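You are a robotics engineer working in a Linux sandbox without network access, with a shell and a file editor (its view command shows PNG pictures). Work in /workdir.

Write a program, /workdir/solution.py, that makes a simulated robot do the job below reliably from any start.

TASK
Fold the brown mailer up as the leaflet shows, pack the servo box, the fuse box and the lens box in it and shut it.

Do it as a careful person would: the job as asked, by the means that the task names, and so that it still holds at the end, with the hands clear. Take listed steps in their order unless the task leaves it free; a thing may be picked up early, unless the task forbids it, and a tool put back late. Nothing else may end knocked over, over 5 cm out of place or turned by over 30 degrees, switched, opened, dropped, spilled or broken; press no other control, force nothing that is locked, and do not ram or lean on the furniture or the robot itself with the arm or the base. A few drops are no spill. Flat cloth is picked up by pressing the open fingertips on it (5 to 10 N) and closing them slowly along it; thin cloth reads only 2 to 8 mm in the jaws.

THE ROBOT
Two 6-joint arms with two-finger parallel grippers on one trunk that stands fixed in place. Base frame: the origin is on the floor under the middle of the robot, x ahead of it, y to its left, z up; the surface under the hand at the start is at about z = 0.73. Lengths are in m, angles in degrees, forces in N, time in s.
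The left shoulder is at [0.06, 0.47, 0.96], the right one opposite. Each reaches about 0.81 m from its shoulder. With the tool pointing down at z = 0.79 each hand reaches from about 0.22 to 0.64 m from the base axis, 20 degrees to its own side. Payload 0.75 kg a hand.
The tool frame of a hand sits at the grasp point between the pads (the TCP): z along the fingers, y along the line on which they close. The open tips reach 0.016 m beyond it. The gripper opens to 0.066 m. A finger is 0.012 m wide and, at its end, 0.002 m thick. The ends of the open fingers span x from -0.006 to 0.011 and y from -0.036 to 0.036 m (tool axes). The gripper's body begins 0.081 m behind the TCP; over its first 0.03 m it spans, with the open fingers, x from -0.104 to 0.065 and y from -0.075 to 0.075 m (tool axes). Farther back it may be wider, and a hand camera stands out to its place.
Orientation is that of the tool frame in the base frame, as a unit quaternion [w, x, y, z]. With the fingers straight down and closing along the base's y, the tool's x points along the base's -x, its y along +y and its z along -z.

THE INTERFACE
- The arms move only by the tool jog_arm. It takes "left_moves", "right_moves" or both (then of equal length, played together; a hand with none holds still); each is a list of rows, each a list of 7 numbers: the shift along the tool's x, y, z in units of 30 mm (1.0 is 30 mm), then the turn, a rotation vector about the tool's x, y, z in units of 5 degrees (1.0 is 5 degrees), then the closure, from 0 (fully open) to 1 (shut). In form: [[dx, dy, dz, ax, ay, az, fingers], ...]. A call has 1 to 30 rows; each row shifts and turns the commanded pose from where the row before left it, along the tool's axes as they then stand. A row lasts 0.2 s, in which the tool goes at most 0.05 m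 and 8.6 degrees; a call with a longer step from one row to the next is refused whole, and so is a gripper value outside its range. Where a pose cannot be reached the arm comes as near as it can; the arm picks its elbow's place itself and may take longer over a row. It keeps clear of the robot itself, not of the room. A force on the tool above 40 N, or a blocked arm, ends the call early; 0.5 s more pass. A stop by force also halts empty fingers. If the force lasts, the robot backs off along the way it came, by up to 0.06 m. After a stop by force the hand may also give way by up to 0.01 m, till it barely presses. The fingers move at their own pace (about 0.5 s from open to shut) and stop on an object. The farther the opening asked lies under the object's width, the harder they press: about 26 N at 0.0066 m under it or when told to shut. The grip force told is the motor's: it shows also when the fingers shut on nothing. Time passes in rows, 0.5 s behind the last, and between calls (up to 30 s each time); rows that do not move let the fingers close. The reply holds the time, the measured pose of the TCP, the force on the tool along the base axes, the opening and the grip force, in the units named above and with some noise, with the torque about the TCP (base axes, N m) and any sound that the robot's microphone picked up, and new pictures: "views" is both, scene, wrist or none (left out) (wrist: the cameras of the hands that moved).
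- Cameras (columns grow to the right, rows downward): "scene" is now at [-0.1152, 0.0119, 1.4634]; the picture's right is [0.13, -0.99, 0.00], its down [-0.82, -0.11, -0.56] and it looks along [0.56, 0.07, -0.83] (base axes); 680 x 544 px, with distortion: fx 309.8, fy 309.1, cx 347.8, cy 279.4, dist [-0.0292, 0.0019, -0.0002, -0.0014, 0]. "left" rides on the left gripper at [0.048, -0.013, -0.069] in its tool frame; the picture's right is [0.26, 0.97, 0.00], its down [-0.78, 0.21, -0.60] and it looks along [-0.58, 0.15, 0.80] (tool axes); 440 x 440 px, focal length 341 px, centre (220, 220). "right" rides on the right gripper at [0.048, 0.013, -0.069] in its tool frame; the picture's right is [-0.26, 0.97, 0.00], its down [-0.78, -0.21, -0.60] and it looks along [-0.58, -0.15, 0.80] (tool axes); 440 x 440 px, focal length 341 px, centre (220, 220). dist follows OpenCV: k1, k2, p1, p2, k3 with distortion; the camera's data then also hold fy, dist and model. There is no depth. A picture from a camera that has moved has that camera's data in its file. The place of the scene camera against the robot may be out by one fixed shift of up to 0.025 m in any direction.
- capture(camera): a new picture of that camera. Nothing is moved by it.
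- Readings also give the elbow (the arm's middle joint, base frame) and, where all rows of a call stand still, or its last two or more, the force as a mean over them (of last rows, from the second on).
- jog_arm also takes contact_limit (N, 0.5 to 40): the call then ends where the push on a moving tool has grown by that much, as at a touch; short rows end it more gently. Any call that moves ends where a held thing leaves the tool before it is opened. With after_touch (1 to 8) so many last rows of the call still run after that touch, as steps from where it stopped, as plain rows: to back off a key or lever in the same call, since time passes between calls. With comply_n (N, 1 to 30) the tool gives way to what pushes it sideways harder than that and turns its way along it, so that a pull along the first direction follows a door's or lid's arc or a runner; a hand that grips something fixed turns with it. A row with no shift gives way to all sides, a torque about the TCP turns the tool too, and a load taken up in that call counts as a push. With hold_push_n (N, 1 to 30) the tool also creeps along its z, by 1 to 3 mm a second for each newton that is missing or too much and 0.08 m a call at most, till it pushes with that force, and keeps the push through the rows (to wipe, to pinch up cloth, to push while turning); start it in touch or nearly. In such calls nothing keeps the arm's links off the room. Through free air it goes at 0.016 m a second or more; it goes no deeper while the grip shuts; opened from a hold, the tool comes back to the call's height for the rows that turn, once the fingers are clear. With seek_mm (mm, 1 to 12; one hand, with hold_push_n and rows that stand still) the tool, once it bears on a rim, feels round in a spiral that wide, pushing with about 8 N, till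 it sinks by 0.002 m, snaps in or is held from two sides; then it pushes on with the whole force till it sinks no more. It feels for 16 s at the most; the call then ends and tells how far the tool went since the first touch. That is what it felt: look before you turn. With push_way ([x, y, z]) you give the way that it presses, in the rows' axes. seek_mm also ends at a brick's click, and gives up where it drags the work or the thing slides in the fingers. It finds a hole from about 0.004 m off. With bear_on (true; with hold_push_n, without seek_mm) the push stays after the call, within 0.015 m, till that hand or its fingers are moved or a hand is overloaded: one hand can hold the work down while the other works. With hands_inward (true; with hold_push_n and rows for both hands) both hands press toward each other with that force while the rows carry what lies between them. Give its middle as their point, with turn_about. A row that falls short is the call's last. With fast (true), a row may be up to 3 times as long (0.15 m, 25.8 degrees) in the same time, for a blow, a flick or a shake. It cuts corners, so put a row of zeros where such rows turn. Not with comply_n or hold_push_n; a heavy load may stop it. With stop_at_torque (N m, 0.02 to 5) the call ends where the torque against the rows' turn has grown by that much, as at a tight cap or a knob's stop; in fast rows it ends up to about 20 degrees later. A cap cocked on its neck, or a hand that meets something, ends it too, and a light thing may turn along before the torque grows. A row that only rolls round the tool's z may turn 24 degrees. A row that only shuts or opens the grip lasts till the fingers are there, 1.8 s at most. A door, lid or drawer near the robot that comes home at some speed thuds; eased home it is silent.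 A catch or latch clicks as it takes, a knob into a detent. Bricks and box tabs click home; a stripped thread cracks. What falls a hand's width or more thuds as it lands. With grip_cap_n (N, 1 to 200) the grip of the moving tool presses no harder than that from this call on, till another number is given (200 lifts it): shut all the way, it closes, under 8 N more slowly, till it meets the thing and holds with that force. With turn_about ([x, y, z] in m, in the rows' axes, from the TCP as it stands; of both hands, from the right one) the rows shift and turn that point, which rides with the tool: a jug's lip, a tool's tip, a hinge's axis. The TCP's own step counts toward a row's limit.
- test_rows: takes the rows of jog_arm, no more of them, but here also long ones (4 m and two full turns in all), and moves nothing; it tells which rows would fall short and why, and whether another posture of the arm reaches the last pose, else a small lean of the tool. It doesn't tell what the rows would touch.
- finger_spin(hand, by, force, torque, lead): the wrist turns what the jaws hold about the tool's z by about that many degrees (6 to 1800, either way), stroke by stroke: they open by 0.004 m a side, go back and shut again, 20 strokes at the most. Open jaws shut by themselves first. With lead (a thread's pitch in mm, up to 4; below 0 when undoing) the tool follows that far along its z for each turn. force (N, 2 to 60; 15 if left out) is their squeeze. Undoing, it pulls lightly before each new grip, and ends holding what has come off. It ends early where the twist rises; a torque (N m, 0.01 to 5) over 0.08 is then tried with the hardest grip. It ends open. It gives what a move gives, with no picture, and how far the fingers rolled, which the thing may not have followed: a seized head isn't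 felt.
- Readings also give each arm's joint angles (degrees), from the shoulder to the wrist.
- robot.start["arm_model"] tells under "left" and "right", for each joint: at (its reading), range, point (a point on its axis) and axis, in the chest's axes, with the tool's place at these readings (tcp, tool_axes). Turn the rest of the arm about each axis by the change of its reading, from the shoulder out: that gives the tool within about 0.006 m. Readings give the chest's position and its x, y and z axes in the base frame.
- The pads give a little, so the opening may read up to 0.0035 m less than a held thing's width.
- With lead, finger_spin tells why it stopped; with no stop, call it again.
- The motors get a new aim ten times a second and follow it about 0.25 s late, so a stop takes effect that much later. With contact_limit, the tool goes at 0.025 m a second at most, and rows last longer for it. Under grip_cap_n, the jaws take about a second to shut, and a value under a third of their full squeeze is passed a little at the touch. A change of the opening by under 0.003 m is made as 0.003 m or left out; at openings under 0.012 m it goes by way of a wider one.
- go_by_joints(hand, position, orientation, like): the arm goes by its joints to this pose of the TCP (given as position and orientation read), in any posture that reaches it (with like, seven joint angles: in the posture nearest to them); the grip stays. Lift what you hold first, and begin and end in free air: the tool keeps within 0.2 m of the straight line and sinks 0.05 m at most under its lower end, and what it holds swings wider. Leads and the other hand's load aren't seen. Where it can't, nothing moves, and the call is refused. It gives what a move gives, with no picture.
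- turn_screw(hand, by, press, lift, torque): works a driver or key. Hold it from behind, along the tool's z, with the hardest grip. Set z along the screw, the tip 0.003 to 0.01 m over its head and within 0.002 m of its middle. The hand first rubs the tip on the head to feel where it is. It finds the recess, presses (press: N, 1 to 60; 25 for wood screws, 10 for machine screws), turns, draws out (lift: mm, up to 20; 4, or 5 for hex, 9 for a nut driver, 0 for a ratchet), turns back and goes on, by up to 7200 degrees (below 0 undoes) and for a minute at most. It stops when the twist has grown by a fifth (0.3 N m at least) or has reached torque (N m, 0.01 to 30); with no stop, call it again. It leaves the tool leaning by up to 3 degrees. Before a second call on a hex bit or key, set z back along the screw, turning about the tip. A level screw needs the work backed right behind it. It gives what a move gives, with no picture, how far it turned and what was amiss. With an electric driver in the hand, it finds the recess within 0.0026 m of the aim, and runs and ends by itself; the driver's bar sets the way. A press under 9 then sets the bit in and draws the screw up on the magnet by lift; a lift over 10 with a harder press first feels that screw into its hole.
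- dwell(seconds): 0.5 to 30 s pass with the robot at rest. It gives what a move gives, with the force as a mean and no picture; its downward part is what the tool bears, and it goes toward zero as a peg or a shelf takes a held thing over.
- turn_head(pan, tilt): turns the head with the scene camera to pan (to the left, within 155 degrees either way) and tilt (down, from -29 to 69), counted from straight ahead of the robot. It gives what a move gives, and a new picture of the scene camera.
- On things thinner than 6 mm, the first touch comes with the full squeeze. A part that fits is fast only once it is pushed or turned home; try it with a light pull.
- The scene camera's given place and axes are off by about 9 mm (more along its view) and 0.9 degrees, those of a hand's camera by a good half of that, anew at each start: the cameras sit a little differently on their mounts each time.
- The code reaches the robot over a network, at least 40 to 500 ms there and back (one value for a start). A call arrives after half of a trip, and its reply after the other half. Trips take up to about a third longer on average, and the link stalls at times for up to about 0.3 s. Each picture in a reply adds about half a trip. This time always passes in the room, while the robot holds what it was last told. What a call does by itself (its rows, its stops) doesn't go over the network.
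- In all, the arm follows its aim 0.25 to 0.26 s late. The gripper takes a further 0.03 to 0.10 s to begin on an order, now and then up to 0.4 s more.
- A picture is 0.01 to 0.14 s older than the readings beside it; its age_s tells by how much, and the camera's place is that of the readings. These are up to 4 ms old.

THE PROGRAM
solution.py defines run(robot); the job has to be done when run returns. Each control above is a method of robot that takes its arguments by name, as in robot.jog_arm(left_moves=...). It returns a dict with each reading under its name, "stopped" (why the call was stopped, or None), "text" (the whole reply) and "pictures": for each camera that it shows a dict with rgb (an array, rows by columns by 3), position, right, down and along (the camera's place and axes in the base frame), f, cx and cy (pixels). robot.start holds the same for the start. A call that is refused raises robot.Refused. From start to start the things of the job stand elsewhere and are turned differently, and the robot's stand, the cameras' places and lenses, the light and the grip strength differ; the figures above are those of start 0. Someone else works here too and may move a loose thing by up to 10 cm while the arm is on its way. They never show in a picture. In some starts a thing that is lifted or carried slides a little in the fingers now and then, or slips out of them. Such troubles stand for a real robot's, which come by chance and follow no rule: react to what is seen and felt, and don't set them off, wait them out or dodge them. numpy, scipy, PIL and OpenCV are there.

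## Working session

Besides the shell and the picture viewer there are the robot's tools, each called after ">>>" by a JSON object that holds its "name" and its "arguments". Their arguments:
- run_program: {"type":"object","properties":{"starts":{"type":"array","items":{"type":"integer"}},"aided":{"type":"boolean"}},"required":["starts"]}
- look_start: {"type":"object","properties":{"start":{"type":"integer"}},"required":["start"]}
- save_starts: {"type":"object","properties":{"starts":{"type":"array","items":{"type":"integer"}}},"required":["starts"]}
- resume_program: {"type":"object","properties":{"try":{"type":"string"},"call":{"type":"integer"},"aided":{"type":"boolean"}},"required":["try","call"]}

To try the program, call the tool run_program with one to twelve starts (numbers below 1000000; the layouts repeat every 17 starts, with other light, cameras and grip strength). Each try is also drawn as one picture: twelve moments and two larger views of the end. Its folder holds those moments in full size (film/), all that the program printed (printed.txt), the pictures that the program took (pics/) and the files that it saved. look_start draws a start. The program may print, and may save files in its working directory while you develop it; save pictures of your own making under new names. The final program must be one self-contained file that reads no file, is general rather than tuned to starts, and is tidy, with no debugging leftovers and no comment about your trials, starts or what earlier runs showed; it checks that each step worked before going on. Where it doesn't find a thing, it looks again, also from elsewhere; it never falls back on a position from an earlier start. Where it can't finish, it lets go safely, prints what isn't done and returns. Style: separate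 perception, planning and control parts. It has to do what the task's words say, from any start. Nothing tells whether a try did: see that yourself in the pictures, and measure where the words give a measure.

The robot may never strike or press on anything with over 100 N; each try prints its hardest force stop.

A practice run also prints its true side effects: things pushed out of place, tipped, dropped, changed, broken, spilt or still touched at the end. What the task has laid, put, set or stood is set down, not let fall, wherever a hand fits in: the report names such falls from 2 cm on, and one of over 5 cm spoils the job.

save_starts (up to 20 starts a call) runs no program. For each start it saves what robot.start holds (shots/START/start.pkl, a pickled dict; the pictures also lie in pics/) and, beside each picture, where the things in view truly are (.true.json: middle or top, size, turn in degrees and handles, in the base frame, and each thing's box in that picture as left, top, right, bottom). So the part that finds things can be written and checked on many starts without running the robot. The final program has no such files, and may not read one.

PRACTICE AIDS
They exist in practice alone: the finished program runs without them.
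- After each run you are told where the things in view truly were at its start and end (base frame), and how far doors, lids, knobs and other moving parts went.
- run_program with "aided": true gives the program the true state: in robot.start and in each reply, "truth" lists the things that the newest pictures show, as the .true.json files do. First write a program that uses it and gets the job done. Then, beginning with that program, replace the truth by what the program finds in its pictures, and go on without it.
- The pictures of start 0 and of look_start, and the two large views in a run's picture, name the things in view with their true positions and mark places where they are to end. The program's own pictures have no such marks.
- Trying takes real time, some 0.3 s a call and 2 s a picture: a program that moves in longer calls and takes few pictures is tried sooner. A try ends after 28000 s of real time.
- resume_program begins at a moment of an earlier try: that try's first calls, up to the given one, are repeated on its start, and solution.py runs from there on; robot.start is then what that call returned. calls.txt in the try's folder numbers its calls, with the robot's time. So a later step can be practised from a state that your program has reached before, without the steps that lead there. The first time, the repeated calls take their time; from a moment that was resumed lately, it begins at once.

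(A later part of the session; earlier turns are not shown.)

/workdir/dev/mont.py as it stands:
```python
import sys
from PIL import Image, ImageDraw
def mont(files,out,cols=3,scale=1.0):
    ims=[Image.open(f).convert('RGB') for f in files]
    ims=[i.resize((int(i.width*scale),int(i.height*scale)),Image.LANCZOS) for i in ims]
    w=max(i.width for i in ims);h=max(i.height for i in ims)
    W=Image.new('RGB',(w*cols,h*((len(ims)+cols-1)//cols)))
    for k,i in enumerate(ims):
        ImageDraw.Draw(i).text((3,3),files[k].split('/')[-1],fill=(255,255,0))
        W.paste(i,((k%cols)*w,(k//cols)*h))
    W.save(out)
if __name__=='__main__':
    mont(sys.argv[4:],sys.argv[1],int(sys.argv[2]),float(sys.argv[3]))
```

View /workdir/pics/a.png

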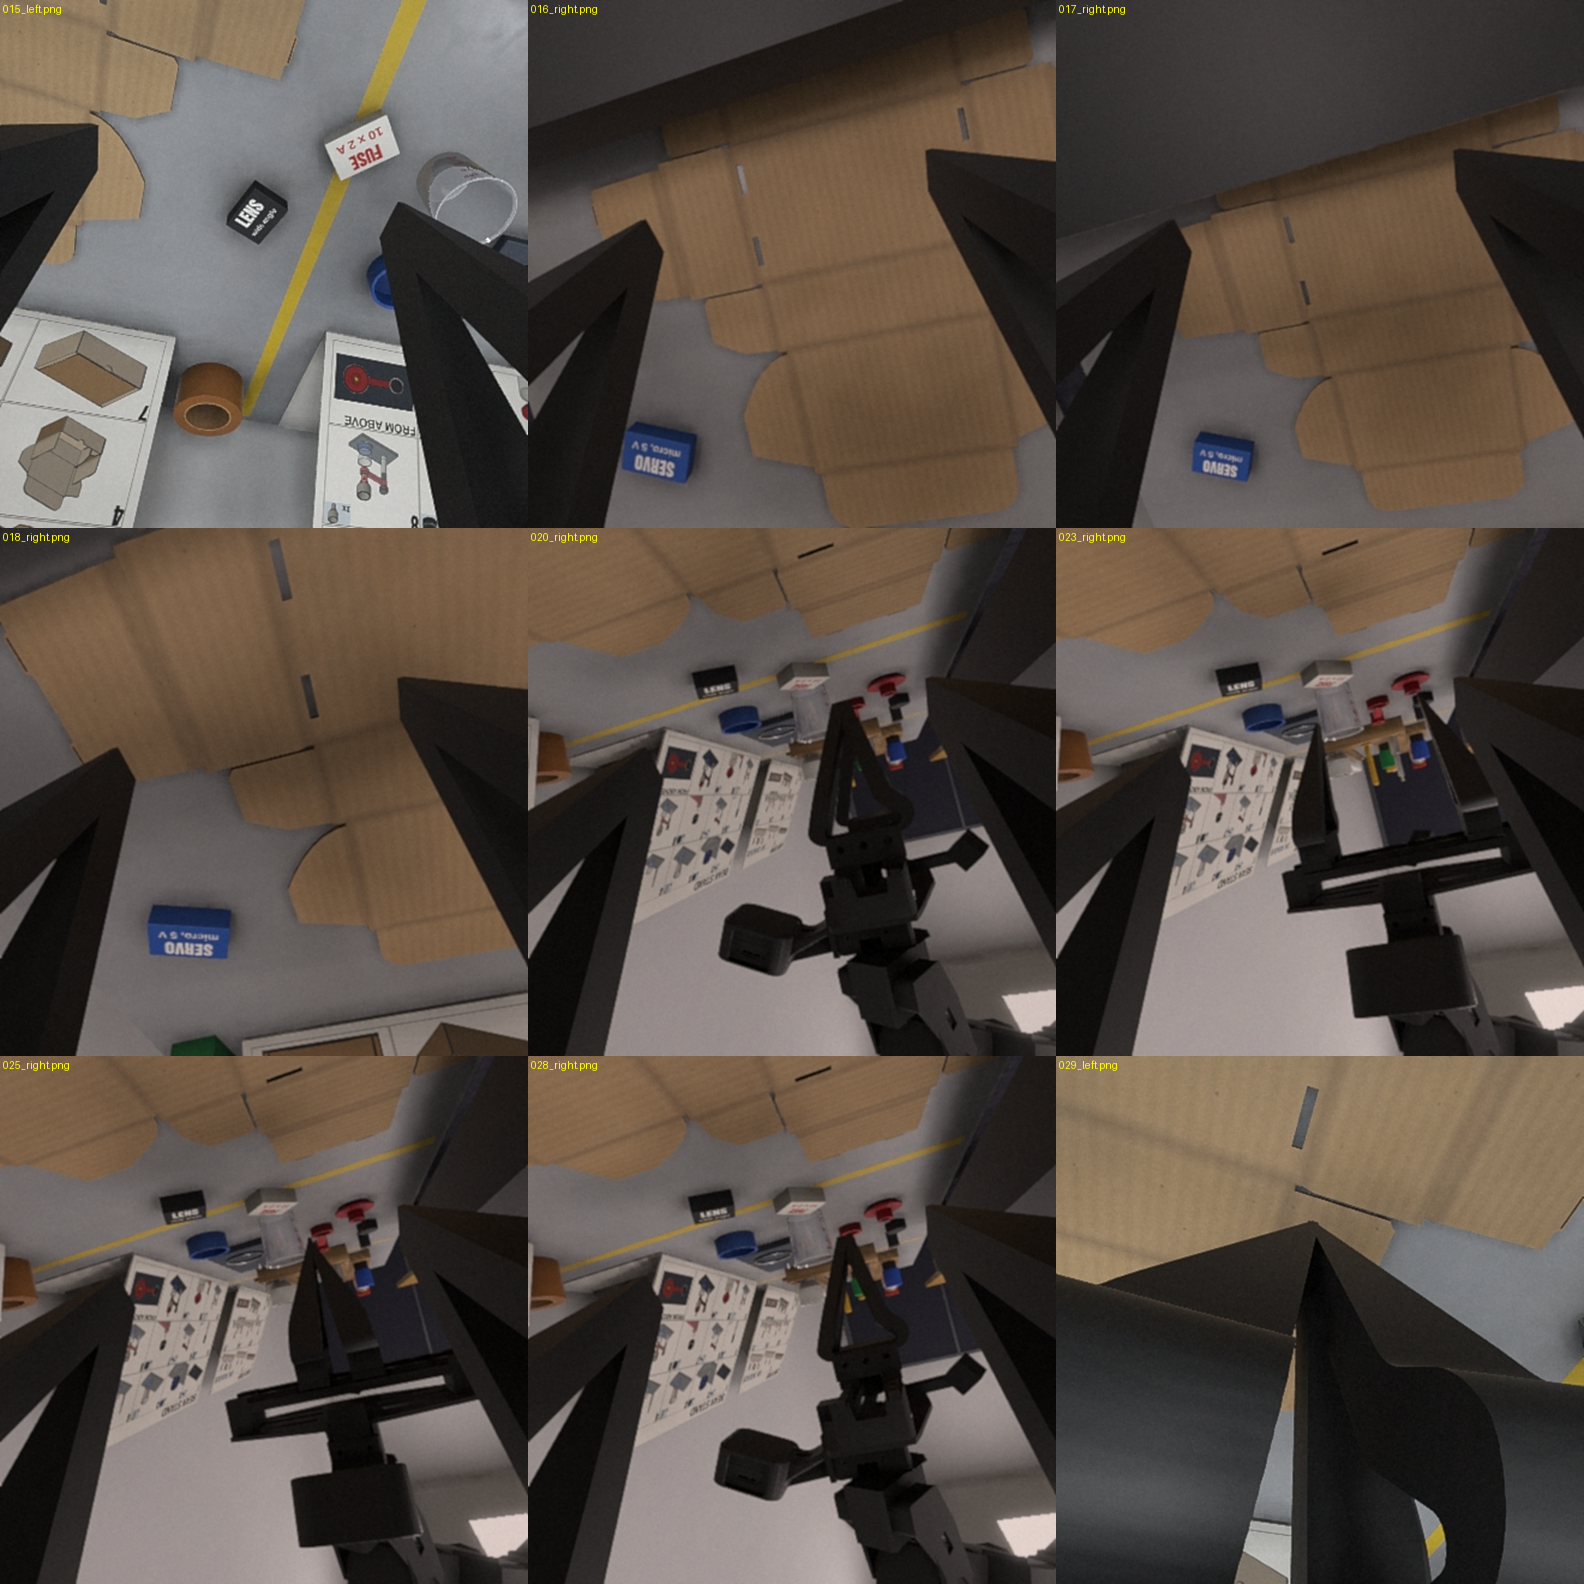

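```bash
cd /workdir && python3 -m pip list 2>/dev/null | head -30; which gcc g++ cc; cat > dev/lib0.py <<'EOF'
import numpy as np, pickle, cv2
from scipy.spatial.transform import Rotation as Rot
np.set_printoptions(precision=4,suppress=True,linewidth=200)
def q2R(q): return Rot.from_quat([q[1],q[2],q[3],q[0]]).as_matrix()
def R2q(R):
    x,y,z,w=Rot.from_matrix(R).as_quat(); return [w,x,y,z]
DOWN=np.diag([-1.,1,-1])
def rz(a): return Rot.from_euler('z',a,degrees=True).as_matrix()
def ry(a): return Rot.from_euler('y',a,degrees=True).as_matrix()
def rx(a): return Rot.from_euler('x',a,degrees=True).as_matrix()
def V(*a): return np.array(a,float)
HANDS=('left','right')
def interp(a,b,step,ang):
    (p0,R0,g0),(p1,R1,g1)=a,b
    rv=Rot.from_matrix(R0.T@R1).as_rotvec()
    return max(1,int(np.ceil(max(np.linalg.norm(p1-p0)/step,np.degrees(np.linalg.norm(rv))/ang)-1e-9)))
def lerp(a,b,t):
    (p0,R0,g0),(p1,R1,g1)=a,b
    rv=Rot.from_matrix(R0.T@R1).as_rotvec()
    return (p0+(p1-p0)*t,R0@Rot.from_rotvec(rv*t).as_matrix(),g1)
def row(a,b):
    (p0,R0,g0),(p1,R1,g1)=a,b
    return [float(v) for v in list(R0.T@(p1-p0)/0.03)+list(np.degrees(Rot.from_matrix(R0.T@R1).as_rotvec())/5)+[g1]]
class Rob:
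    def __init__(s,robot):
        s.robot=robot; s.r=robot.start; s.n=0; s.T={}; s.log=[]
        s.cmd={h:(*s.pose(h),round(1-min(1,s.r[h+'_gripper_width']/0.066),1)) for h in HANDS}
        s.absorb(s.r)
    def pose(s,h): return np.array(s.r[h+'_position']),q2R(s.r[h+'_orientation'])
    def absorb(s,r):
        if 'left_position' in r: s.r=r
        s.seen=[]
        for t in r.get('truth',[]): s.T[t['name'].replace('brown mailer ','')]=t; s.seen.append(t['name'].replace('brown mailer ',''))
        s.log.append(r)
    def angles(s):
        m=s.T['brown mailer']
        return f"M{m['centre']} {m['yaw']} t{m['tilt']} "+' '.join(''.join(w[0] for w in n.split())+f"={s.T[n]['now']:.0f}" for n in sorted(s.seen) if 'now' in s.T[n] and abs(s.T[n]['now'])>0.5)
    def move(s,step=0.04,ang=7,views='none',tag='',hold=0,**kw):
        paths={h:kw.pop(h) for h in HANDS if h in kw}
        n=max(len(p) for p in paths.values())
        seq={h:[s.cmd[h]] for h in paths}
        for i in range(n):
            k=max(interp(seq[h][-1],paths[h][min(i,len(paths[h])-1)],step,ang) for h in paths)
            for h in paths:
                a=seq[h][-1];b=paths[h][min(i,len(paths[h])-1)]
                seq[h]+=[lerp(a,b,(j+1)/k) for j in range(k)]
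        for h in paths: seq[h]+=[seq[h][-1]]*hold
        N=len(next(iter(seq.values())))-1
        for i0 in range(0,N,30):
            i1=min(N,i0+30)
            r=s.robot.jog_arm(**{h+'_moves':[row(seq[h][i],seq[h][i+1]) for i in range(i0,i1)] for h in paths},views=views if i1==N else 'none',**kw)
            s.absorb(r); s.n+=1
            for h in paths: s.cmd[h]=seq[h][i1]
            extra=[l for l in r['text'].split('\n') if not l.startswith(('time','left_','right_','chest','head pan','left joints allow','right joints allow'))]
            if r['stopped'] or any('short' in l for l in extra):
                for h in paths: s.cmd[h]=(*s.pose(h),s.cmd[h][2])
                break
        out=f"#{s.n} {tag} t={r['time']}"
        for h in paths:
            p,R=s.pose(h)
            out+=f" {h[0]}:e={(1000*(p-seq[h][-1][0])).round(1)} F={r[h+'_contact_force']} w={r[h+'_gripper_width']}"
        print(out,s.angles(),*extra)
        return r
    def cap(s,c):
        r=s.robot.capture(camera=c); s.absorb(r); s.n+=1
        print(f'#{s.n} cap',c,s.angles()); return r['pictures'][c]
    def save(s): pickle.dump(s.log,open('log.pkl','wb'))
def tip(p,R,g,f=0):
    """pose that puts the tip of finger f (-1, 0, +1 along tool y) at p"""
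    return (np.array(p,float)-R@V(0.002,f*0.033*(1-g),0.016),R,g)
EOF
cat > dev/e1.py <<'EOF'
def run(robot):
    b=Rob(robot)
    m=b.T['brown mailer']; c=V(*m['centre'][:2],0.73); Rm=rz(m['yaw']+90)
    W=lambda u,v,z: c+Rm@V(u,v,z)
    RL=Rm@rx(-25)@DOWN; RR=Rm@rx(45)@DOWN
    b.move(left=[tip(W(0,0.03,0.03),RL,1)],right=[tip(W(0,-0.24,0.03),RR,0,-1)],views='both')
    for z in (0.01,0.005,0,-0.005,-0.01,-0.015):
        b.move(left=[tip(W(0,0.03,z),RL,1)],tag=f'L z{z}',hold=2)
    for z in (0.01,0.005,0,-0.004,-0.008):
        b.move(right=[tip(W(0,-0.24,z),RR,0,-1)],tag=f'R z{z}',hold=2)
    b.cap('right')
    for v in (-0.225,-0.22,-0.215,-0.21,-0.205,-0.2):
        b.move(right=[tip(W(0,v,-0.006),RR,0,-1)],tag=f'R v{v}',step=0.004,views='wrist' if v in(-0.21,-0.2) else 'none')
    for v,z in ((-0.2,0),(-0.2,0.005),(-0.198,0.01),(-0.195,0.02),(-0.19,0.03)):
        b.move(right=[tip(W(0,v,z),RR,0,-1)],tag=f'R v{v} z{z}',step=0.004,views='wrist' if z>0.009 else 'none')
    b.cap('scene')
    b.save()
EOF
cat > dev/mk.sh <<'EOF'
#!/bin/bash
cd /workdir; cat "${@/#/dev/}" > solution.py; python3 -m py_compile solution.py
EOF
chmod +x dev/mk.sh; dev/mk.sh lib0.py e1.py
```

```text
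which: no gcc in (/usr/local/sbin:/usr/local/bin:/usr/sbin:/usr/bin:/sbin:/bin)
which: no g++ in (/usr/local/sbin:/usr/local/bin:/usr/sbin:/usr/bin:/sbin:/bin)
which: no cc in (/usr/local/sbin:/usr/local/bin:/usr/sbin:/usr/bin:/sbin:/bin)
```

>>> {"name": "run_program", "arguments": {"starts": [4], "aided": true}}

```text
start 4: the program ran to its end; ended at 32 s after 25 calls; force stops 6, the hardest at 47 N; side effects: mailer is still touched; picture: runs/005_start4/film.png
truly, at the start (base frame, m): brown mailer middle [0.306, 0.06, 0.731], turned -89.0 degrees; servo box middle [0.438, -0.231, 0.739], turned -18.0 degrees; brown mailer inside top [0.31, 0.06, 0.733], turned -89.0 degrees; fuse box middle [0.296, 0.344, 0.739], turned -11.0 degrees; lens box middle [0.403, 0.298, 0.739], turned 87.0 degrees; brown mailer right outer wall middle [0.307, -0.063, 0.731], turned to -0.0 degrees (shut 90.0, open 0.0); brown mailer right wall top middle [0.307, -0.096, 0.731], turned to 0.0 degrees (shut 90.0, open 0.0); brown mailer right back ear middle [0.392, -0.054, 0.731], turned to 0.0 degrees (shut 90.0, open 0.0); brown mailer right inner wall middle [0.308, -0.129, 0.731], turned to 0.0 degrees (shut 90.0, open 0.0); brown mailer left back ear middle [0.39, 0.175, 0.731], turned to 0.0 degrees (shut 90.0, open 0.0); brown mailer right front ear middle [0.222, -0.056, 0.731], turned to -0.0 degrees (shut 90.0, open 0.0); brown mailer left inner wall middle [0.304, 0.248, 0.731], turned to 0.0 degrees (shut 90.0, open 0.0); brown mailer left wall top middle [0.305, 0.215, 0.731], turned to 0.0 degrees (shut 90.0, open 0.0); brown mailer right lid wing middle [0.478, -0.043, 0.731], turned to 0.0 degrees (shut 90.0, open 0.0); brown mailer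 back wall middle [0.392, 0.06, 0.731], turned to -0.0 degrees (shut 90.0, open 0.0); brown mailer left outer wall middle [0.305, 0.183, 0.731], turned to -0.0 degrees (shut 90.0, open 0.0)
truly, at the end (base frame, m): brown mailer middle [0.311, 0.066, 0.731], turned -91.0 degrees; servo box middle [0.438, -0.231, 0.739], turned -18.0 degrees; brown mailer inside top [0.315, 0.066, 0.733], turned -91.0 degrees; fuse box middle [0.296, 0.344, 0.739], turned -11.0 degrees; lens box middle [0.403, 0.298, 0.739], turned 87.0 degrees; brown mailer right inner wall middle [0.31, -0.122, 0.732], turned to 0.0 degrees (shut 90.0, open 0.0); brown mailer right wall top middle [0.31, -0.09, 0.732], turned to -0.0 degrees (shut 90.0, open 0.0); brown mailer back wall middle [0.397, 0.065, 0.731], turned to -0.0 degrees (shut 90.0, open 0.0); brown mailer right outer wall middle [0.31, -0.057, 0.732], turned to 0.0 degrees (shut 90.0, open 0.0); brown mailer left outer wall middle [0.313, 0.189, 0.732], turned to 0.0 degrees (shut 90.0, open 0.0); brown mailer front wall middle [0.226, 0.067, 0.732], turned to 0.1 degrees (shut 90.0, open 0.0); brown mailer left back ear middle [0.397, 0.18, 0.732], turned to 0.0 degrees (shut 90.0, open 0.0); brown mailer right back ear middle [0.395, -0.05, 0.732], turned to 0.0 degrees (shut 90.0, open 0.0); brown mailer left front ear middle [0.228, 0.182, 0.732], turned to 0.0 degrees (shut 90.0, open 0.0); brown mailer left wall top middle [0.313, 0.222, 0.732], turned to -0.0 degrees (shut 90.0, open 0.0); brown mailer right front ear middle [0.226, -0.048, 0.732], turned to 0.0 degrees (shut 90.0, open 0.0)
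truly, parts that move: brown mailer right outer wall turns from 90 (shut) to 0 (open) degrees: -0 at the start, -0 to 0.1 on the way, 0 at the end; brown mailer right wall top turns from 90 (shut) to 0 (open) degrees: 0 at the start, 0 to 0.1 on the way, -0 at the end; brown mailer right back ear turns from 90 (shut) to 0 (open) degrees: 0 at the start, 0 to 0 on the way, 0 at the end; brown mailer right inner wall turns from 90 (shut) to 0 (open) degrees: 0 at the start, 0 to 0.1 on the way, 0 at the end; brown mailer left back ear turns from 90 (shut) to 0 (open) degrees: 0 at the start, 0 to 0 on the way, 0 at the end; brown mailer right front ear turns from 90 (shut) to 0 (open) degrees: -0 at the start, -0 to -0 on the way, 0 at the end; brown mailer left inner wall turns from 90 (shut) to 0 (open) degrees: 0 at the start, 0 to 0 on the way, -0 at the end; brown mailer left wall top turns from 90 (shut) to 0 (open) degrees: 0 at the start, 0 to 0 on the way, -0 at the end
] -89.0 t0  stops so far: 1, the hardest at 40 N stopped in row 4 (right hand): the force on the tool passed its limit at 40 N (the readings are from after the stop); the commanded pose is now the measured one
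#15 R v-0.22 t=18.6 r:e=[  0.7 -16.7   5.5] F=[-1.3, -0.2, 1.4] w=0.0656 M[0.311, 0.052, 0.731] -89.0 t0  stops so far: 2, the hardest at 47 N stopped in row 5 (right hand): the force on the tool passed its limit at 47 N (the readings are from after the stop); the commanded pose is now the measured one
#16 R v-0.215 t=20.3 r:e=[  2.5 -20.    5.5] F=[-1.4, -0.5, 1.4] w=0.0658 M[0.311, 0.052, 0.731] -89.0 t0  stops so far: 3, the hardest at 47 N stopped in row 6 (right hand): the force on the tool passed its limit at 44 N (the readings are from after the stop); the commanded pose is now the measured one
#17 R v-0.21 t=22.1 r:e=[  2.8 -20.9   5.5] F=[-1.0, 0.1, 1.0] w=0.0656 M[0.311, 0.052, 0.731] -89.0 t0  stops so far: 4, the hardest at 47 N stopped in row 7 (right hand): the force on the tool passed its limit at 40 N (the readings are from after the stop); the commanded pose is now the measured one
#18 R v-0.205 t=23.9 r:e=[  5.7 -23.    5.8] F=[-0.4, -1.8, 1.8] w=0.066 M[0.311, 0.052, 0.731] -89.0 t0  stops so far: 5, the hardest at 47 N stopped in row 6 (right hand): the force on the tool passed its limit at 41 N (the readings are from after the stop); the commanded pose is now the measured one
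#19 R v-0.2 t=25.9 r:e=[  7.3 -26.5   6. ] F=[-0.3, 1.3, 0.5] w=0.066 M[0.311, 0.052, 0.731] -89.0 t0  stops so far: 6, the hardest at 47 N stopped in row 7 (right hand): the force on the tool passed its limit at 44 N (the readings are from after the stop); the commanded pose is now the measured one
#20 R v-0.2 z0 t=28.0 r:e=[ 6.4 -9.4 -0.4] F=[-3.7, -7.2, 2.9] w=0.066 M[0.312, 0.062, 0.731] -90.0 t0  stops so far: 6, the hardest at 47 N
#21 R v-0.2 z0.005 t=28.9 r:e=[ 2.8 -6.9 -5.5] F=[0.3, -3.9, -1.8] w=0.066 M[0.311, 0.065, 0.731] -90.0 t0  stops so far: 6, the hardest at 47 N
#22 R v-0.198 z0.01 t=29.9 r:e=[-0.2 -6.7 -8.2] F=[-0.5, -2.1, -4.3] w=0.066 M[0.311, 0.066, 0.731] -91.0 t0  stops so far: 6, the hardest at 47 N
#23 R v-0.195 z0.02 t=31.1 r:e=[-1.7 -5.4 -8.4] F=[-0.2, -1.3, -5.4] w=0.066 M[0.311, 0.066, 0.731] -91.0 t0  stops so far: 6, the hardest at 47 N
#24 R v-0.19 z0.03 t=32.3 r:e=[-1.8 -5.7 -8.2] F=[-0.1, -0.7, -4.9] w=0.066 M[0.311, 0.066, 0.731] -91.0 t0  stops so far: 6, the hardest at 47 N
#25 cap scene M[0.311, 0.066, 0.731] -91.0 t0
```

```bash
cd /workdir; head -15 runs/005_start4/printed.txt | cut -c1-220; python3 dev/mont.py pics/a.png 3 1 runs/005_start4/pics/0[0-9][1-9]*.png; ls runs/005_start4/ runs/005_start4/pics/*.png
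```

```text
#1  t=2.0 l:e=[ 4.9 -0.4  5. ] F=[1.2, -1.3, 1.7] w=0.0 r:e=[1.2 4.6 5.4] F=[-0.3, 1.9, 2.9] w=0.066 M[0.306, 0.06, 0.731] -89.0 t0 
#2 L z0.01 t=3.3 l:e=[ 4.1 -0.1  4.1] F=[-0.6, 1.0, 2.9] w=0.0 M[0.306, 0.06, 0.731] -89.0 t0 
#3 L z0.005 t=4.5 l:e=[3.6 0.5 3. ] F=[-1.6, 3.3, 2.5] w=0.0 M[0.306, 0.06, 0.731] -89.0 t0 
#4 L z0 t=5.6 l:e=[2.9 1.  3.2] F=[-1.1, 1.6, 4.8] w=0.0 M[0.306, 0.059, 0.731] -89.0 t0 
#5 L z-0.005 t=6.9 l:e=[ 3.4 -0.1  7.9] F=[-4.3, 6.6, 12.2] w=0.0 M[0.307, 0.058, 0.731] -89.0 t0 
#6 L z-0.01 t=8.0 l:e=[ 4.9 -2.9 12.7] F=[-6.3, 10.3, 20.8] w=0.0 M[0.308, 0.056, 0.731] -89.0 t0 
#7 L z-0.015 t=9.2 l:e=[ 6.  -4.4 17.7] F=[-7.4, 11.6, 25.3] w=0.0 M[0.309, 0.054, 0.731] -89.0 t0 
#8 R z0.01 t=10.4 r:e=[-1.8  2.8  3.7] F=[-2.3, -0.9, 3.5] w=0.066 M[0.309, 0.054, 0.731] -89.0 t0 
#9 R z0.005 t=11.6 r:e=[-2.   2.2  3.5] F=[-2.9, -2.1, 4.3] w=0.066 M[0.31, 0.054, 0.731] -89.0 t0 
#10 R z0 t=12.7 r:e=[-1.3  2.7  3.6] F=[-2.0, -2.4, 3.4] w=0.066 M[0.31, 0.054, 0.731] -89.0 t0 
#11 R z-0.004 t=13.9 r:e=[-1.2  2.8  4.1] F=[-3.8, -2.1, 4.6] w=0.066 M[0.31, 0.053, 0.731] -89.0 t0 
#12 R z-0.008 t=15.1 r:e=[-1.   2.5  7.8] F=[-5.8, -8.9, 17.0] w=0.0654 M[0.31, 0.053, 0.731] -89.0 t0 
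#13 cap right M[0.31, 0.053, 0.731] -89.0 t0 
#14 R v-0.225 t=16.8 r:e=[  0.2 -12.2   5.5] F=[-0.5, -1.5, 1.4] w=0.0656 M[0.311, 0.052, 0.731] -89.0 t0  stops so far: 1, the hardest at 40 N stopped in row 4 (right hand): the force on the tool passed its limit at 40 
#15 R v-0.22 t=18.6 r:e=[  0.7 -16.7   5.5] F=[-1.3, -0.2, 1.4] w=0.0656 M[0.311, 0.052, 0.731] -89.0 t0  stops so far: 2, the hardest at 47 N stopped in row 5 (right hand): the force on the tool passed its limit at 47 N
runs/005_start4/pics/000_left.png
runs/005_start4/pics/000_right.png
runs/005_start4/pics/000_scene.png
runs/005_start4/pics/001_left.png
runs/005_start4/pics/001_right.png
runs/005_start4/pics/001_scene.png
runs/005_start4/pics/015_right.png
runs/005_start4/pics/020_right.png
runs/005_start4/pics/022_right.png
runs/005_start4/pics/026_right.png
runs/005_start4/pics/027_right.png
runs/005_start4/pics/029_right.png
runs/005_start4/pics/030_scene.png

runs/005_start4/:
calls.txt
film
film.png
log.pkl
pics
printed.txt
solution.py
```

View /workdir/pics/a.png

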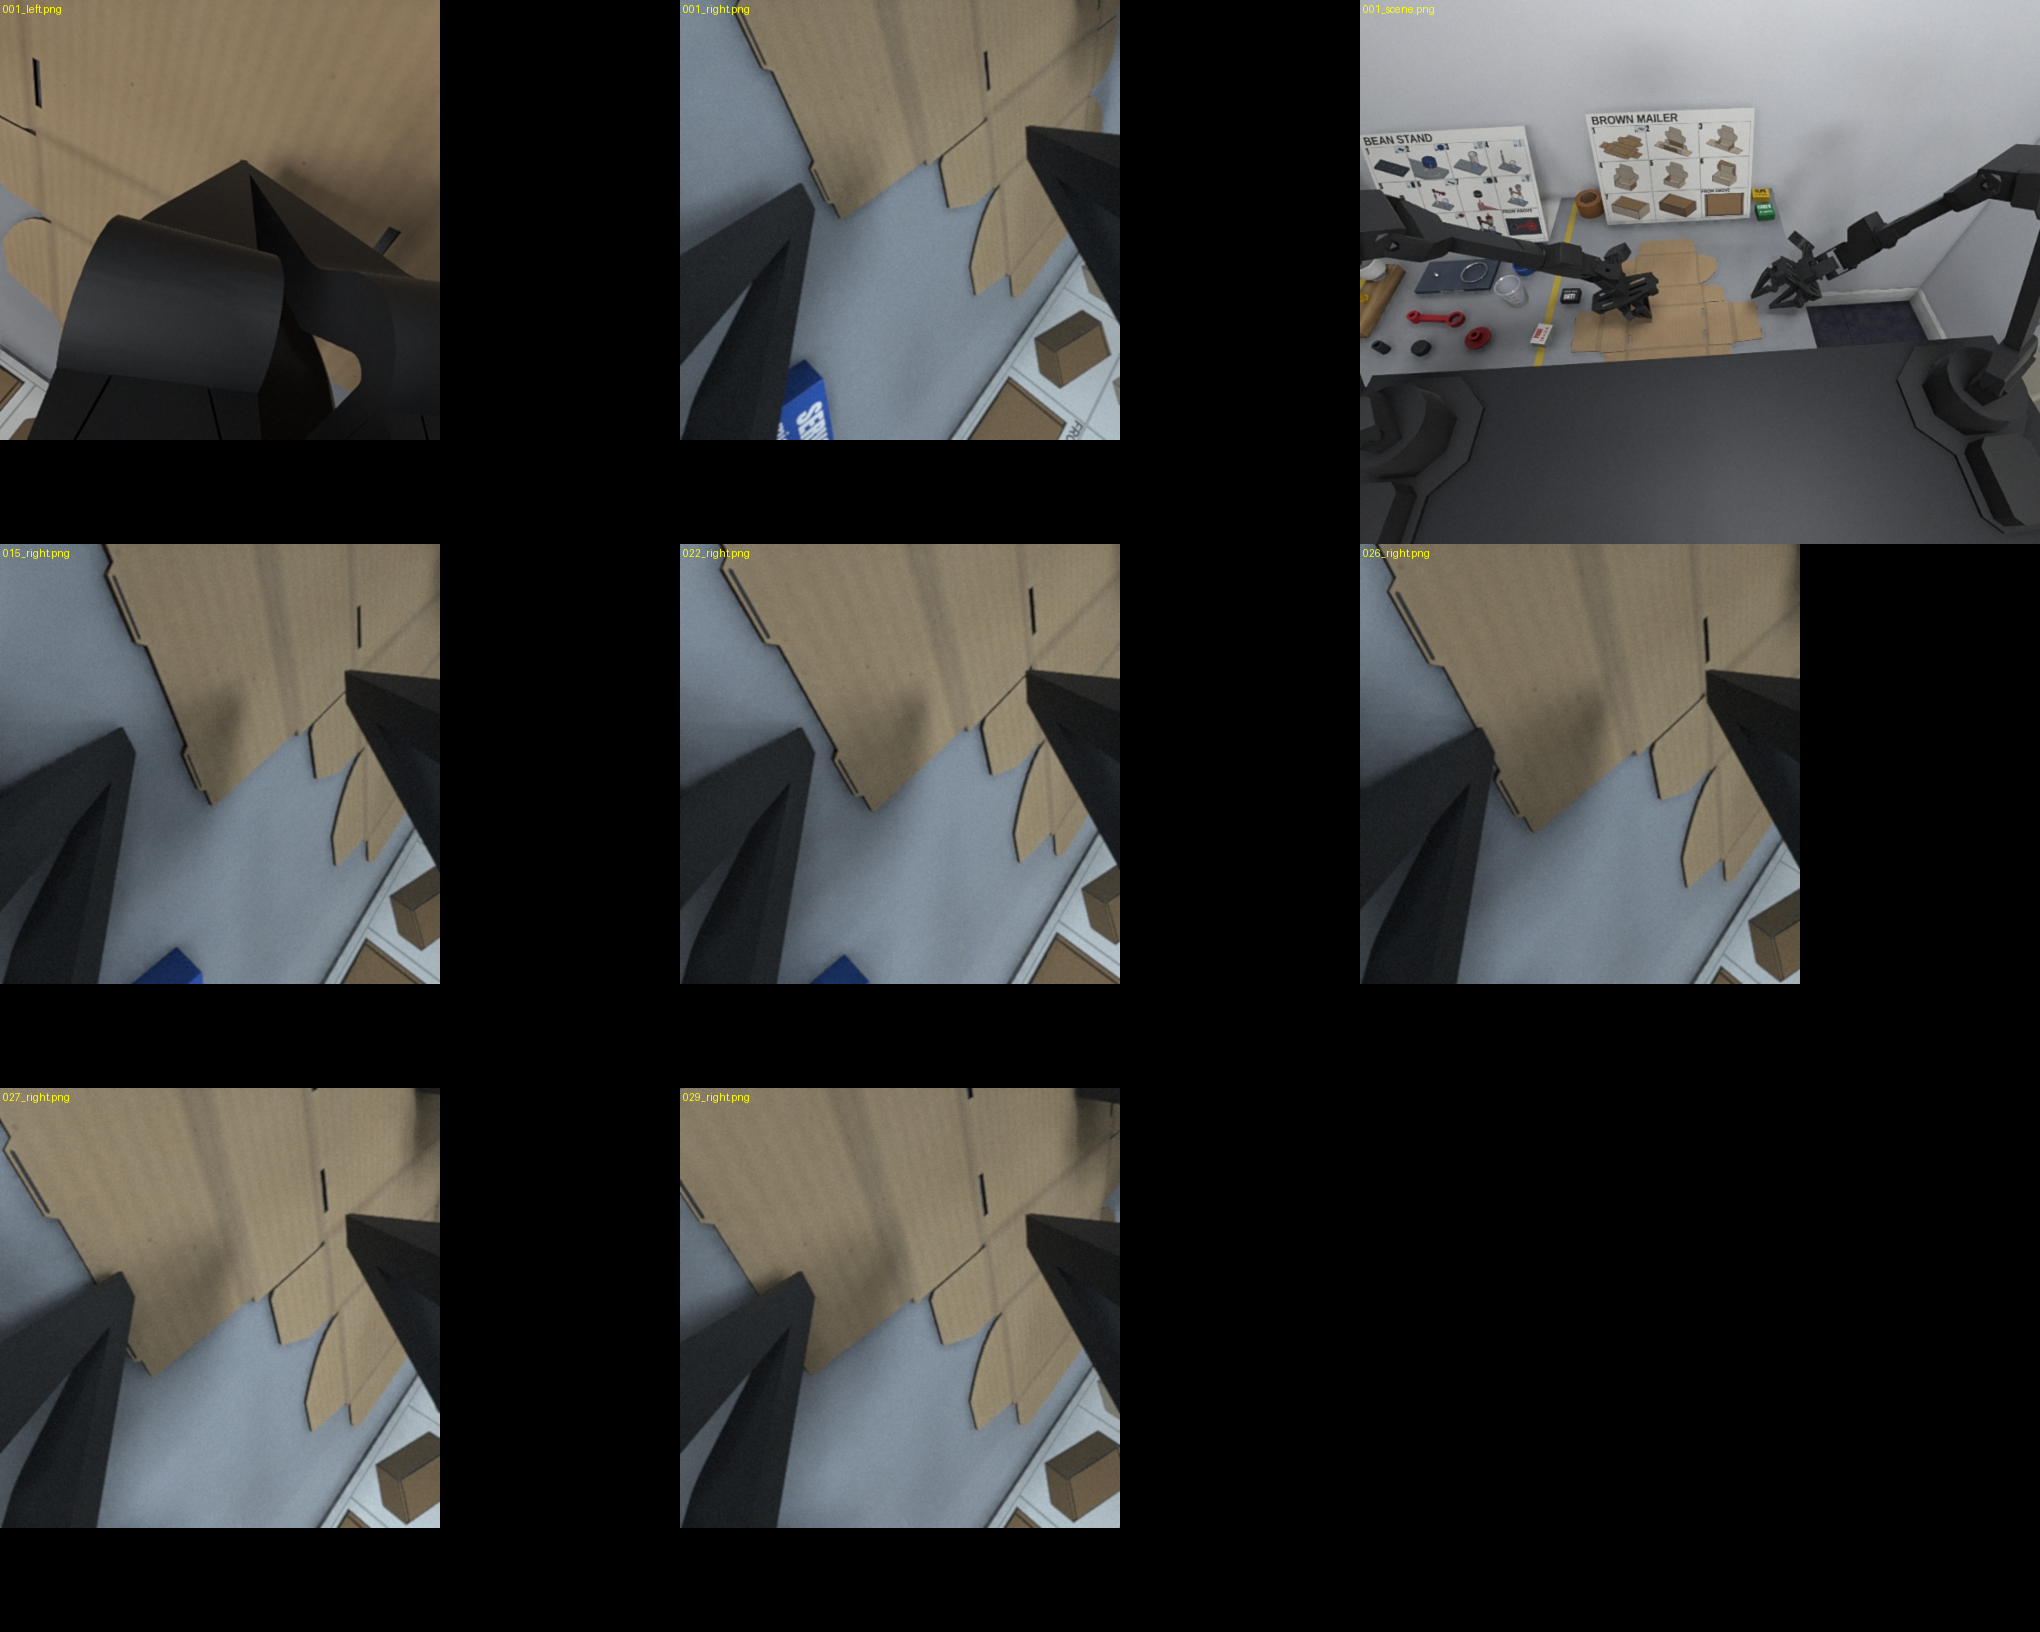

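```bash
cd /workdir && python3 - <<'EOF'
s=open('dev/lib0.py').read()
s=s.replace('''            out+=f" {h[0]}:e={(1000*(p-seq[h][-1][0])).round(1)} F={r[h+'_contact_force']} w={r[h+'_gripper_width']}"
''','''            out+=f" {h[0]}:p={(1000*p).round(1)} e={(1000*(p-seq[h][-1][0])).round(1)} F={r[h+'_contact_force']} w={1000*r[h+'_gripper_width']:.1f}"
''').replace("print(out,s.angles(),*extra)","print(out,s.angles(),*[e[:100] for e in extra if 'stops so far' not in e])")
s=s.replace("    def save(s)",'''    def shift(s,h,d,g=None,**kw):
        p,R,g0=s.cmd[h]; return s.move(**{h:[(p+V(*d),R,g0 if g is None else g)]},**kw)
    def touch(s,h,press=0.0):
        """down until the reading stops following; leaves the command `press` under the reading"""
        for i in range(20):
            z0=s.pose(h)[0][2]; s.shift(h,(0,0,-0.003),tag='touch')
            if s.pose(h)[0][2]-s.cmd[h][0][2]>0.0065 and z0-s.pose(h)[0][2]<0.0008: break
        s.shift(h,(0,0,s.pose(h)[0][2]-s.cmd[h][0][2]-press),tag='rest')
    def frame(s):
        m=s.T['brown mailer']; c=V(*m['centre'][:2],0.73); Rm=rz(m['yaw']+90)
        return (lambda u,v,z: c+Rm@V(u,v,z)),Rm
    def save(s)''')
open('dev/lib0.py','w').write(s)
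EOF
cat > dev/e1.py <<'EOF'
def run(robot):
    b=Rob(robot)
    for th in (8,25):
        W,Rm=b.frame()
        RL=Rm@rx(-25)@DOWN; RR=Rm@rx(th)@DOWN
        b.move(left=[tip(W(0,0.03,0.02),RL,1)],right=[tip(W(0,-0.228,0.02),RR,0,-1)],views='wrist')
        b.move(left=[tip(W(0,0.03,0.005),RL,1)],right=[tip(W(0,-0.228,0.003),RR,0,-1)])
        b.touch('left',0.010)
        b.touch('right',0.0)
        y0=b.T['brown mailer']['centre'][1]
        for i in range(12):
            b.shift('right',Rm@V(0,0.003,0),tag='fwd')
            if b.T['brown mailer']['centre'][1]-y0>0.0015: break
        b.cap('right')
        for i in range(8):
            b.shift('right',Rm@V(0,0.001,0.003),tag='up')
        b.cap('right')
        b.shift('right',Rm@V(0,-0.03,0.0),tag='back')
        b.shift('left',Rm@V(0,0,0.03),tag='back')
    b.save()
EOF
dev/mk.sh lib0.py e1.py
```

```text
(no output)
```

>>> {"name": "run_program", "arguments": {"starts": [4], "aided": true}}

```text
start 4: the program ran to its end; ended at 54 s after 70 calls; force stops 0; side effects: none; picture: runs/006_start4/film.png
truly, at the start (base frame, m): brown mailer middle [0.306, 0.06, 0.731], turned -89.0 degrees; servo box middle [0.438, -0.231, 0.739], turned -18.0 degrees; brown mailer inside top [0.31, 0.06, 0.733], turned -89.0 degrees; fuse box middle [0.296, 0.344, 0.739], turned -11.0 degrees; lens box middle [0.403, 0.298, 0.739], turned 87.0 degrees; brown mailer right outer wall middle [0.307, -0.063, 0.731], turned to -0.0 degrees (shut 90.0, open 0.0); brown mailer right wall top middle [0.307, -0.096, 0.731], turned to 0.0 degrees (shut 90.0, open 0.0); brown mailer right back ear middle [0.392, -0.054, 0.731], turned to 0.0 degrees (shut 90.0, open 0.0); brown mailer right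 inner wall middle [0.308, -0.129, 0.731], turned to 0.0 degrees (shut 90.0, open 0.0); brown mailer left back ear middle [0.39, 0.175, 0.731], turned to 0.0 degrees (shut 90.0, open 0.0); brown mailer right front ear middle [0.222, -0.056, 0.731], turned to -0.0 degrees (shut 90.0, open 0.0); brown mailer left inner wall middle [0.304, 0.248, 0.731], turned to 0.0 degrees (shut 90.0, open 0.0); brown mailer left wall top middle [0.305, 0.215, 0.731], turned to 0.0 degrees (shut 90.0, open 0.0); brown mailer right lid wing middle [0.478, -0.043, 0.731], turned to 0.0 degrees (shut 90.0, open 0.0); brown mailer back wall middle [0.392, 0.06, 0.731], turned to -0.0 degrees (shut 90.0, open 0.0); brown mailer left outer wall middle [0.305, 0.183, 0.731], turned to -0.0 degrees (shut 90.0, open 0.0)
truly, at the end (base frame, m): brown mailer middle [0.309, 0.053, 0.732], turned -89.0 degrees; servo box middle [0.438, -0.231, 0.739], turned -18.0 degrees; brown mailer inside top [0.313, 0.053, 0.733], turned -89.0 degrees; fuse box middle [0.296, 0.344, 0.739], turned -11.0 degrees; lens box middle [0.403, 0.298, 0.739], turned 87.0 degrees; brown mailer right inner wall middle [0.311, -0.135, 0.732], turned to 0.0 degrees (shut 90.0, open 0.0); brown mailer right wall top middle [0.311, -0.103, 0.732], turned to -0.0 degrees (shut 90.0, open 0.0); brown mailer right outer wall middle [0.311, -0.07, 0.732], turned to 0.0 degrees (shut 90.0, open 0.0); brown mailer left outer wall middle [0.308, 0.176, 0.732], turned to 0.0 degrees (shut 90.0, open 0.0); brown mailer back wall middle [0.395, 0.054, 0.731], turned to 0.0 degrees (shut 90.0, open 0.0); brown mailer front wall middle [0.224, 0.052, 0.732], turned to 0.1 degrees (shut 90.0, open 0.0); brown mailer left back ear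 middle [0.393, 0.169, 0.732], turned to 0.0 degrees (shut 90.0, open 0.0); brown mailer left wall top middle [0.307, 0.209, 0.732], turned to -0.0 degrees (shut 90.0, open 0.0); brown mailer left front ear middle [0.223, 0.167, 0.732], turned to 0.0 degrees (shut 90.0, open 0.0); brown mailer right back ear middle [0.395, -0.061, 0.732], turned to 0.0 degrees (shut 90.0, open 0.0); brown mailer right front ear middle [0.226, -0.063, 0.732], turned to -0.0 degrees (shut 90.0, open 0.0)
truly, parts that move: brown mailer right outer wall turns from 90 (shut) to 0 (open) degrees: -0 at the start, -0 to 0.1 on the way, 0 at the end; brown mailer right wall top turns from 90 (shut) to 0 (open) degrees: 0 at the start, 0 to 0 on the way, -0 at the end; brown mailer right back ear turns from 90 (shut) to 0 (open) degrees: 0 at the start, 0 to 0 on the way, 0 at the end; brown mailer right inner wall turns from 90 (shut) to 0 (open) degrees: 0 at the start, 0 to 0 on the way, 0 at the end; brown mailer left back ear turns from 90 (shut) to 0 (open) degrees: 0 at the start, 0 to 0 on the way, 0 at the end; brown mailer right front ear turns from 90 (shut) to 0 (open) degrees: -0 at the start, -0 to -0 on the way, -0 at the end; brown mailer left inner wall turns from 90 (shut) to 0 (open) degrees: 0 at the start, 0 to 0 on the way, 0 at the end; brown mailer left wall top turns from 90 (shut) to 0 (open) degrees: 0 at the start, 0 to 0 on the way, -0 at the end
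] -89.0 t0 
#49 fwd t=38.9 r:p=[ 313.2 -139.9  760.6] e=[ 0.8 -1.1  2.4] F=[-2.4, -4.0, 1.6] w=66.0 M[0.309, 0.053, 0.731] -89.0 t0 
#50 fwd t=39.8 r:p=[ 312.8 -135.9  761.2] e=[ 0.4 -0.1  3. ] F=[-3.1, -4.5, 2.4] w=66.0 M[0.309, 0.053, 0.731] -89.0 t0 
#51 fwd t=40.6 r:p=[ 313.2 -132.9  761.6] e=[ 0.9 -0.1  3.4] F=[-3.1, -4.4, 2.6] w=66.0 M[0.309, 0.053, 0.731] -89.0 t0 
#52 fwd t=41.4 r:p=[ 313.3 -129.9  761.6] e=[ 1.  -0.1  3.4] F=[-2.9, -4.3, 1.9] w=66.0 M[0.31, 0.053, 0.731] -89.0 t0 
#53 fwd t=42.1 r:p=[ 313.4 -128.   761.9] e=[ 1.2 -1.2  3.7] F=[-3.3, -4.3, 2.9] w=66.0 M[0.31, 0.053, 0.731] -89.0 t0 
#54 fwd t=42.9 r:p=[ 314.2 -124.1  761.4] e=[ 2.  -0.3  3.2] F=[-2.9, -3.7, 3.0] w=66.0 M[0.31, 0.053, 0.731] -89.0 t0 
#55 fwd t=43.7 r:p=[ 313.5 -121.4  761.8] e=[ 1.4 -0.6  3.6] F=[-3.6, -4.5, 2.6] w=66.0 M[0.31, 0.053, 0.731] -89.0 t0 
#56 fwd t=44.5 r:p=[ 313.7 -118.7  761.2] e=[ 1.6 -0.9  3. ] F=[-3.7, -4.8, 2.9] w=66.0 M[0.31, 0.053, 0.731] -89.0 t0 
#57 fwd t=45.2 r:p=[ 313.5 -115.4  761.8] e=[ 1.5 -0.6  3.6] F=[-3.4, -4.7, 1.7] w=66.0 M[0.31, 0.053, 0.731] -89.0 t0 
#58 fwd t=46.0 r:p=[ 314.1 -112.5  761.8] e=[ 2.2 -0.7  3.6] F=[-3.5, -5.1, 1.9] w=66.0 M[0.31, 0.053, 0.731] -89.0 t0 
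#59 cap right M[0.31, 0.053, 0.731] -89.0 t0 
#60 up t=46.9 r:p=[ 312.4 -112.3  761.8] e=[ 0.5 -1.5  0.6] F=[-2.0, -3.2, 0.2] w=66.0 M[0.31, 0.053, 0.731] -89.0 t0 
#61 up t=47.6 r:p=[ 311.7 -112.5  761.6] e=[-0.2 -2.7 -2.6] F=[-1.8, -1.2, -1.6] w=66.0 M[0.31, 0.053, 0.731] -89.0 t0 
#62 up t=48.4 r:p=[ 310.5 -112.7  761.4] e=[-1.4 -3.9 -5.8] F=[-0.6, -1.4, -3.9] w=66.0 M[0.31, 0.052, 0.731] -89.0 t0 
#63 up t=49.2 r:p=[ 310.5 -111.6  763.9] e=[-1.4 -3.8 -6.3] F=[0.4, -0.7, -5.0] w=66.0 M[0.31, 0.052, 0.731] -89.0 t0 
#64 up t=49.9 r:p=[ 310.4 -111.   767. ] e=[-1.5 -4.2 -6.2] F=[0.2, -1.3, -4.8] w=66.0 M[0.31, 0.052, 0.731] -89.0 t0 
#65 up t=50.7 r:p=[ 310.4 -110.3  769.8] e=[-1.4 -4.5 -6.4] F=[-0.3, -2.2, -5.0] w=66.0 M[0.31, 0.052, 0.731] -89.0 t0 
#66 up t=51.5 r:p=[ 310.  -108.6  772.8] e=[-1.8 -3.8 -6.4] F=[0.1, -1.2, -4.9] w=66.0 M[0.31, 0.052, 0.731] -89.0 t0 
#67 up t=52.2 r:p=[ 310.4 -108.   775.5] e=[-1.4 -4.2 -6.7] F=[0.0, -0.9, -5.1] w=66.0 M[0.31, 0.052, 0.731] -89.0 t0 
#68 cap right M[0.31, 0.052, 0.731] -89.0 t0 
#69 back t=53.1 r:p=[ 310.6 -129.6  779.2] e=[-1.7  4.2 -3. ] F=[3.4, 4.7, -4.0] w=66.0 M[0.31, 0.052, 0.731] -89.0 t0 
#70 back t=53.9 l:p=[311.1  94.7 761.1] e=[ 2.7  0.9 -6.2] F=[3.8, -3.6, -4.7] w=0.0 M[0.309, 0.053, 0.732] -89.0 t0
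```

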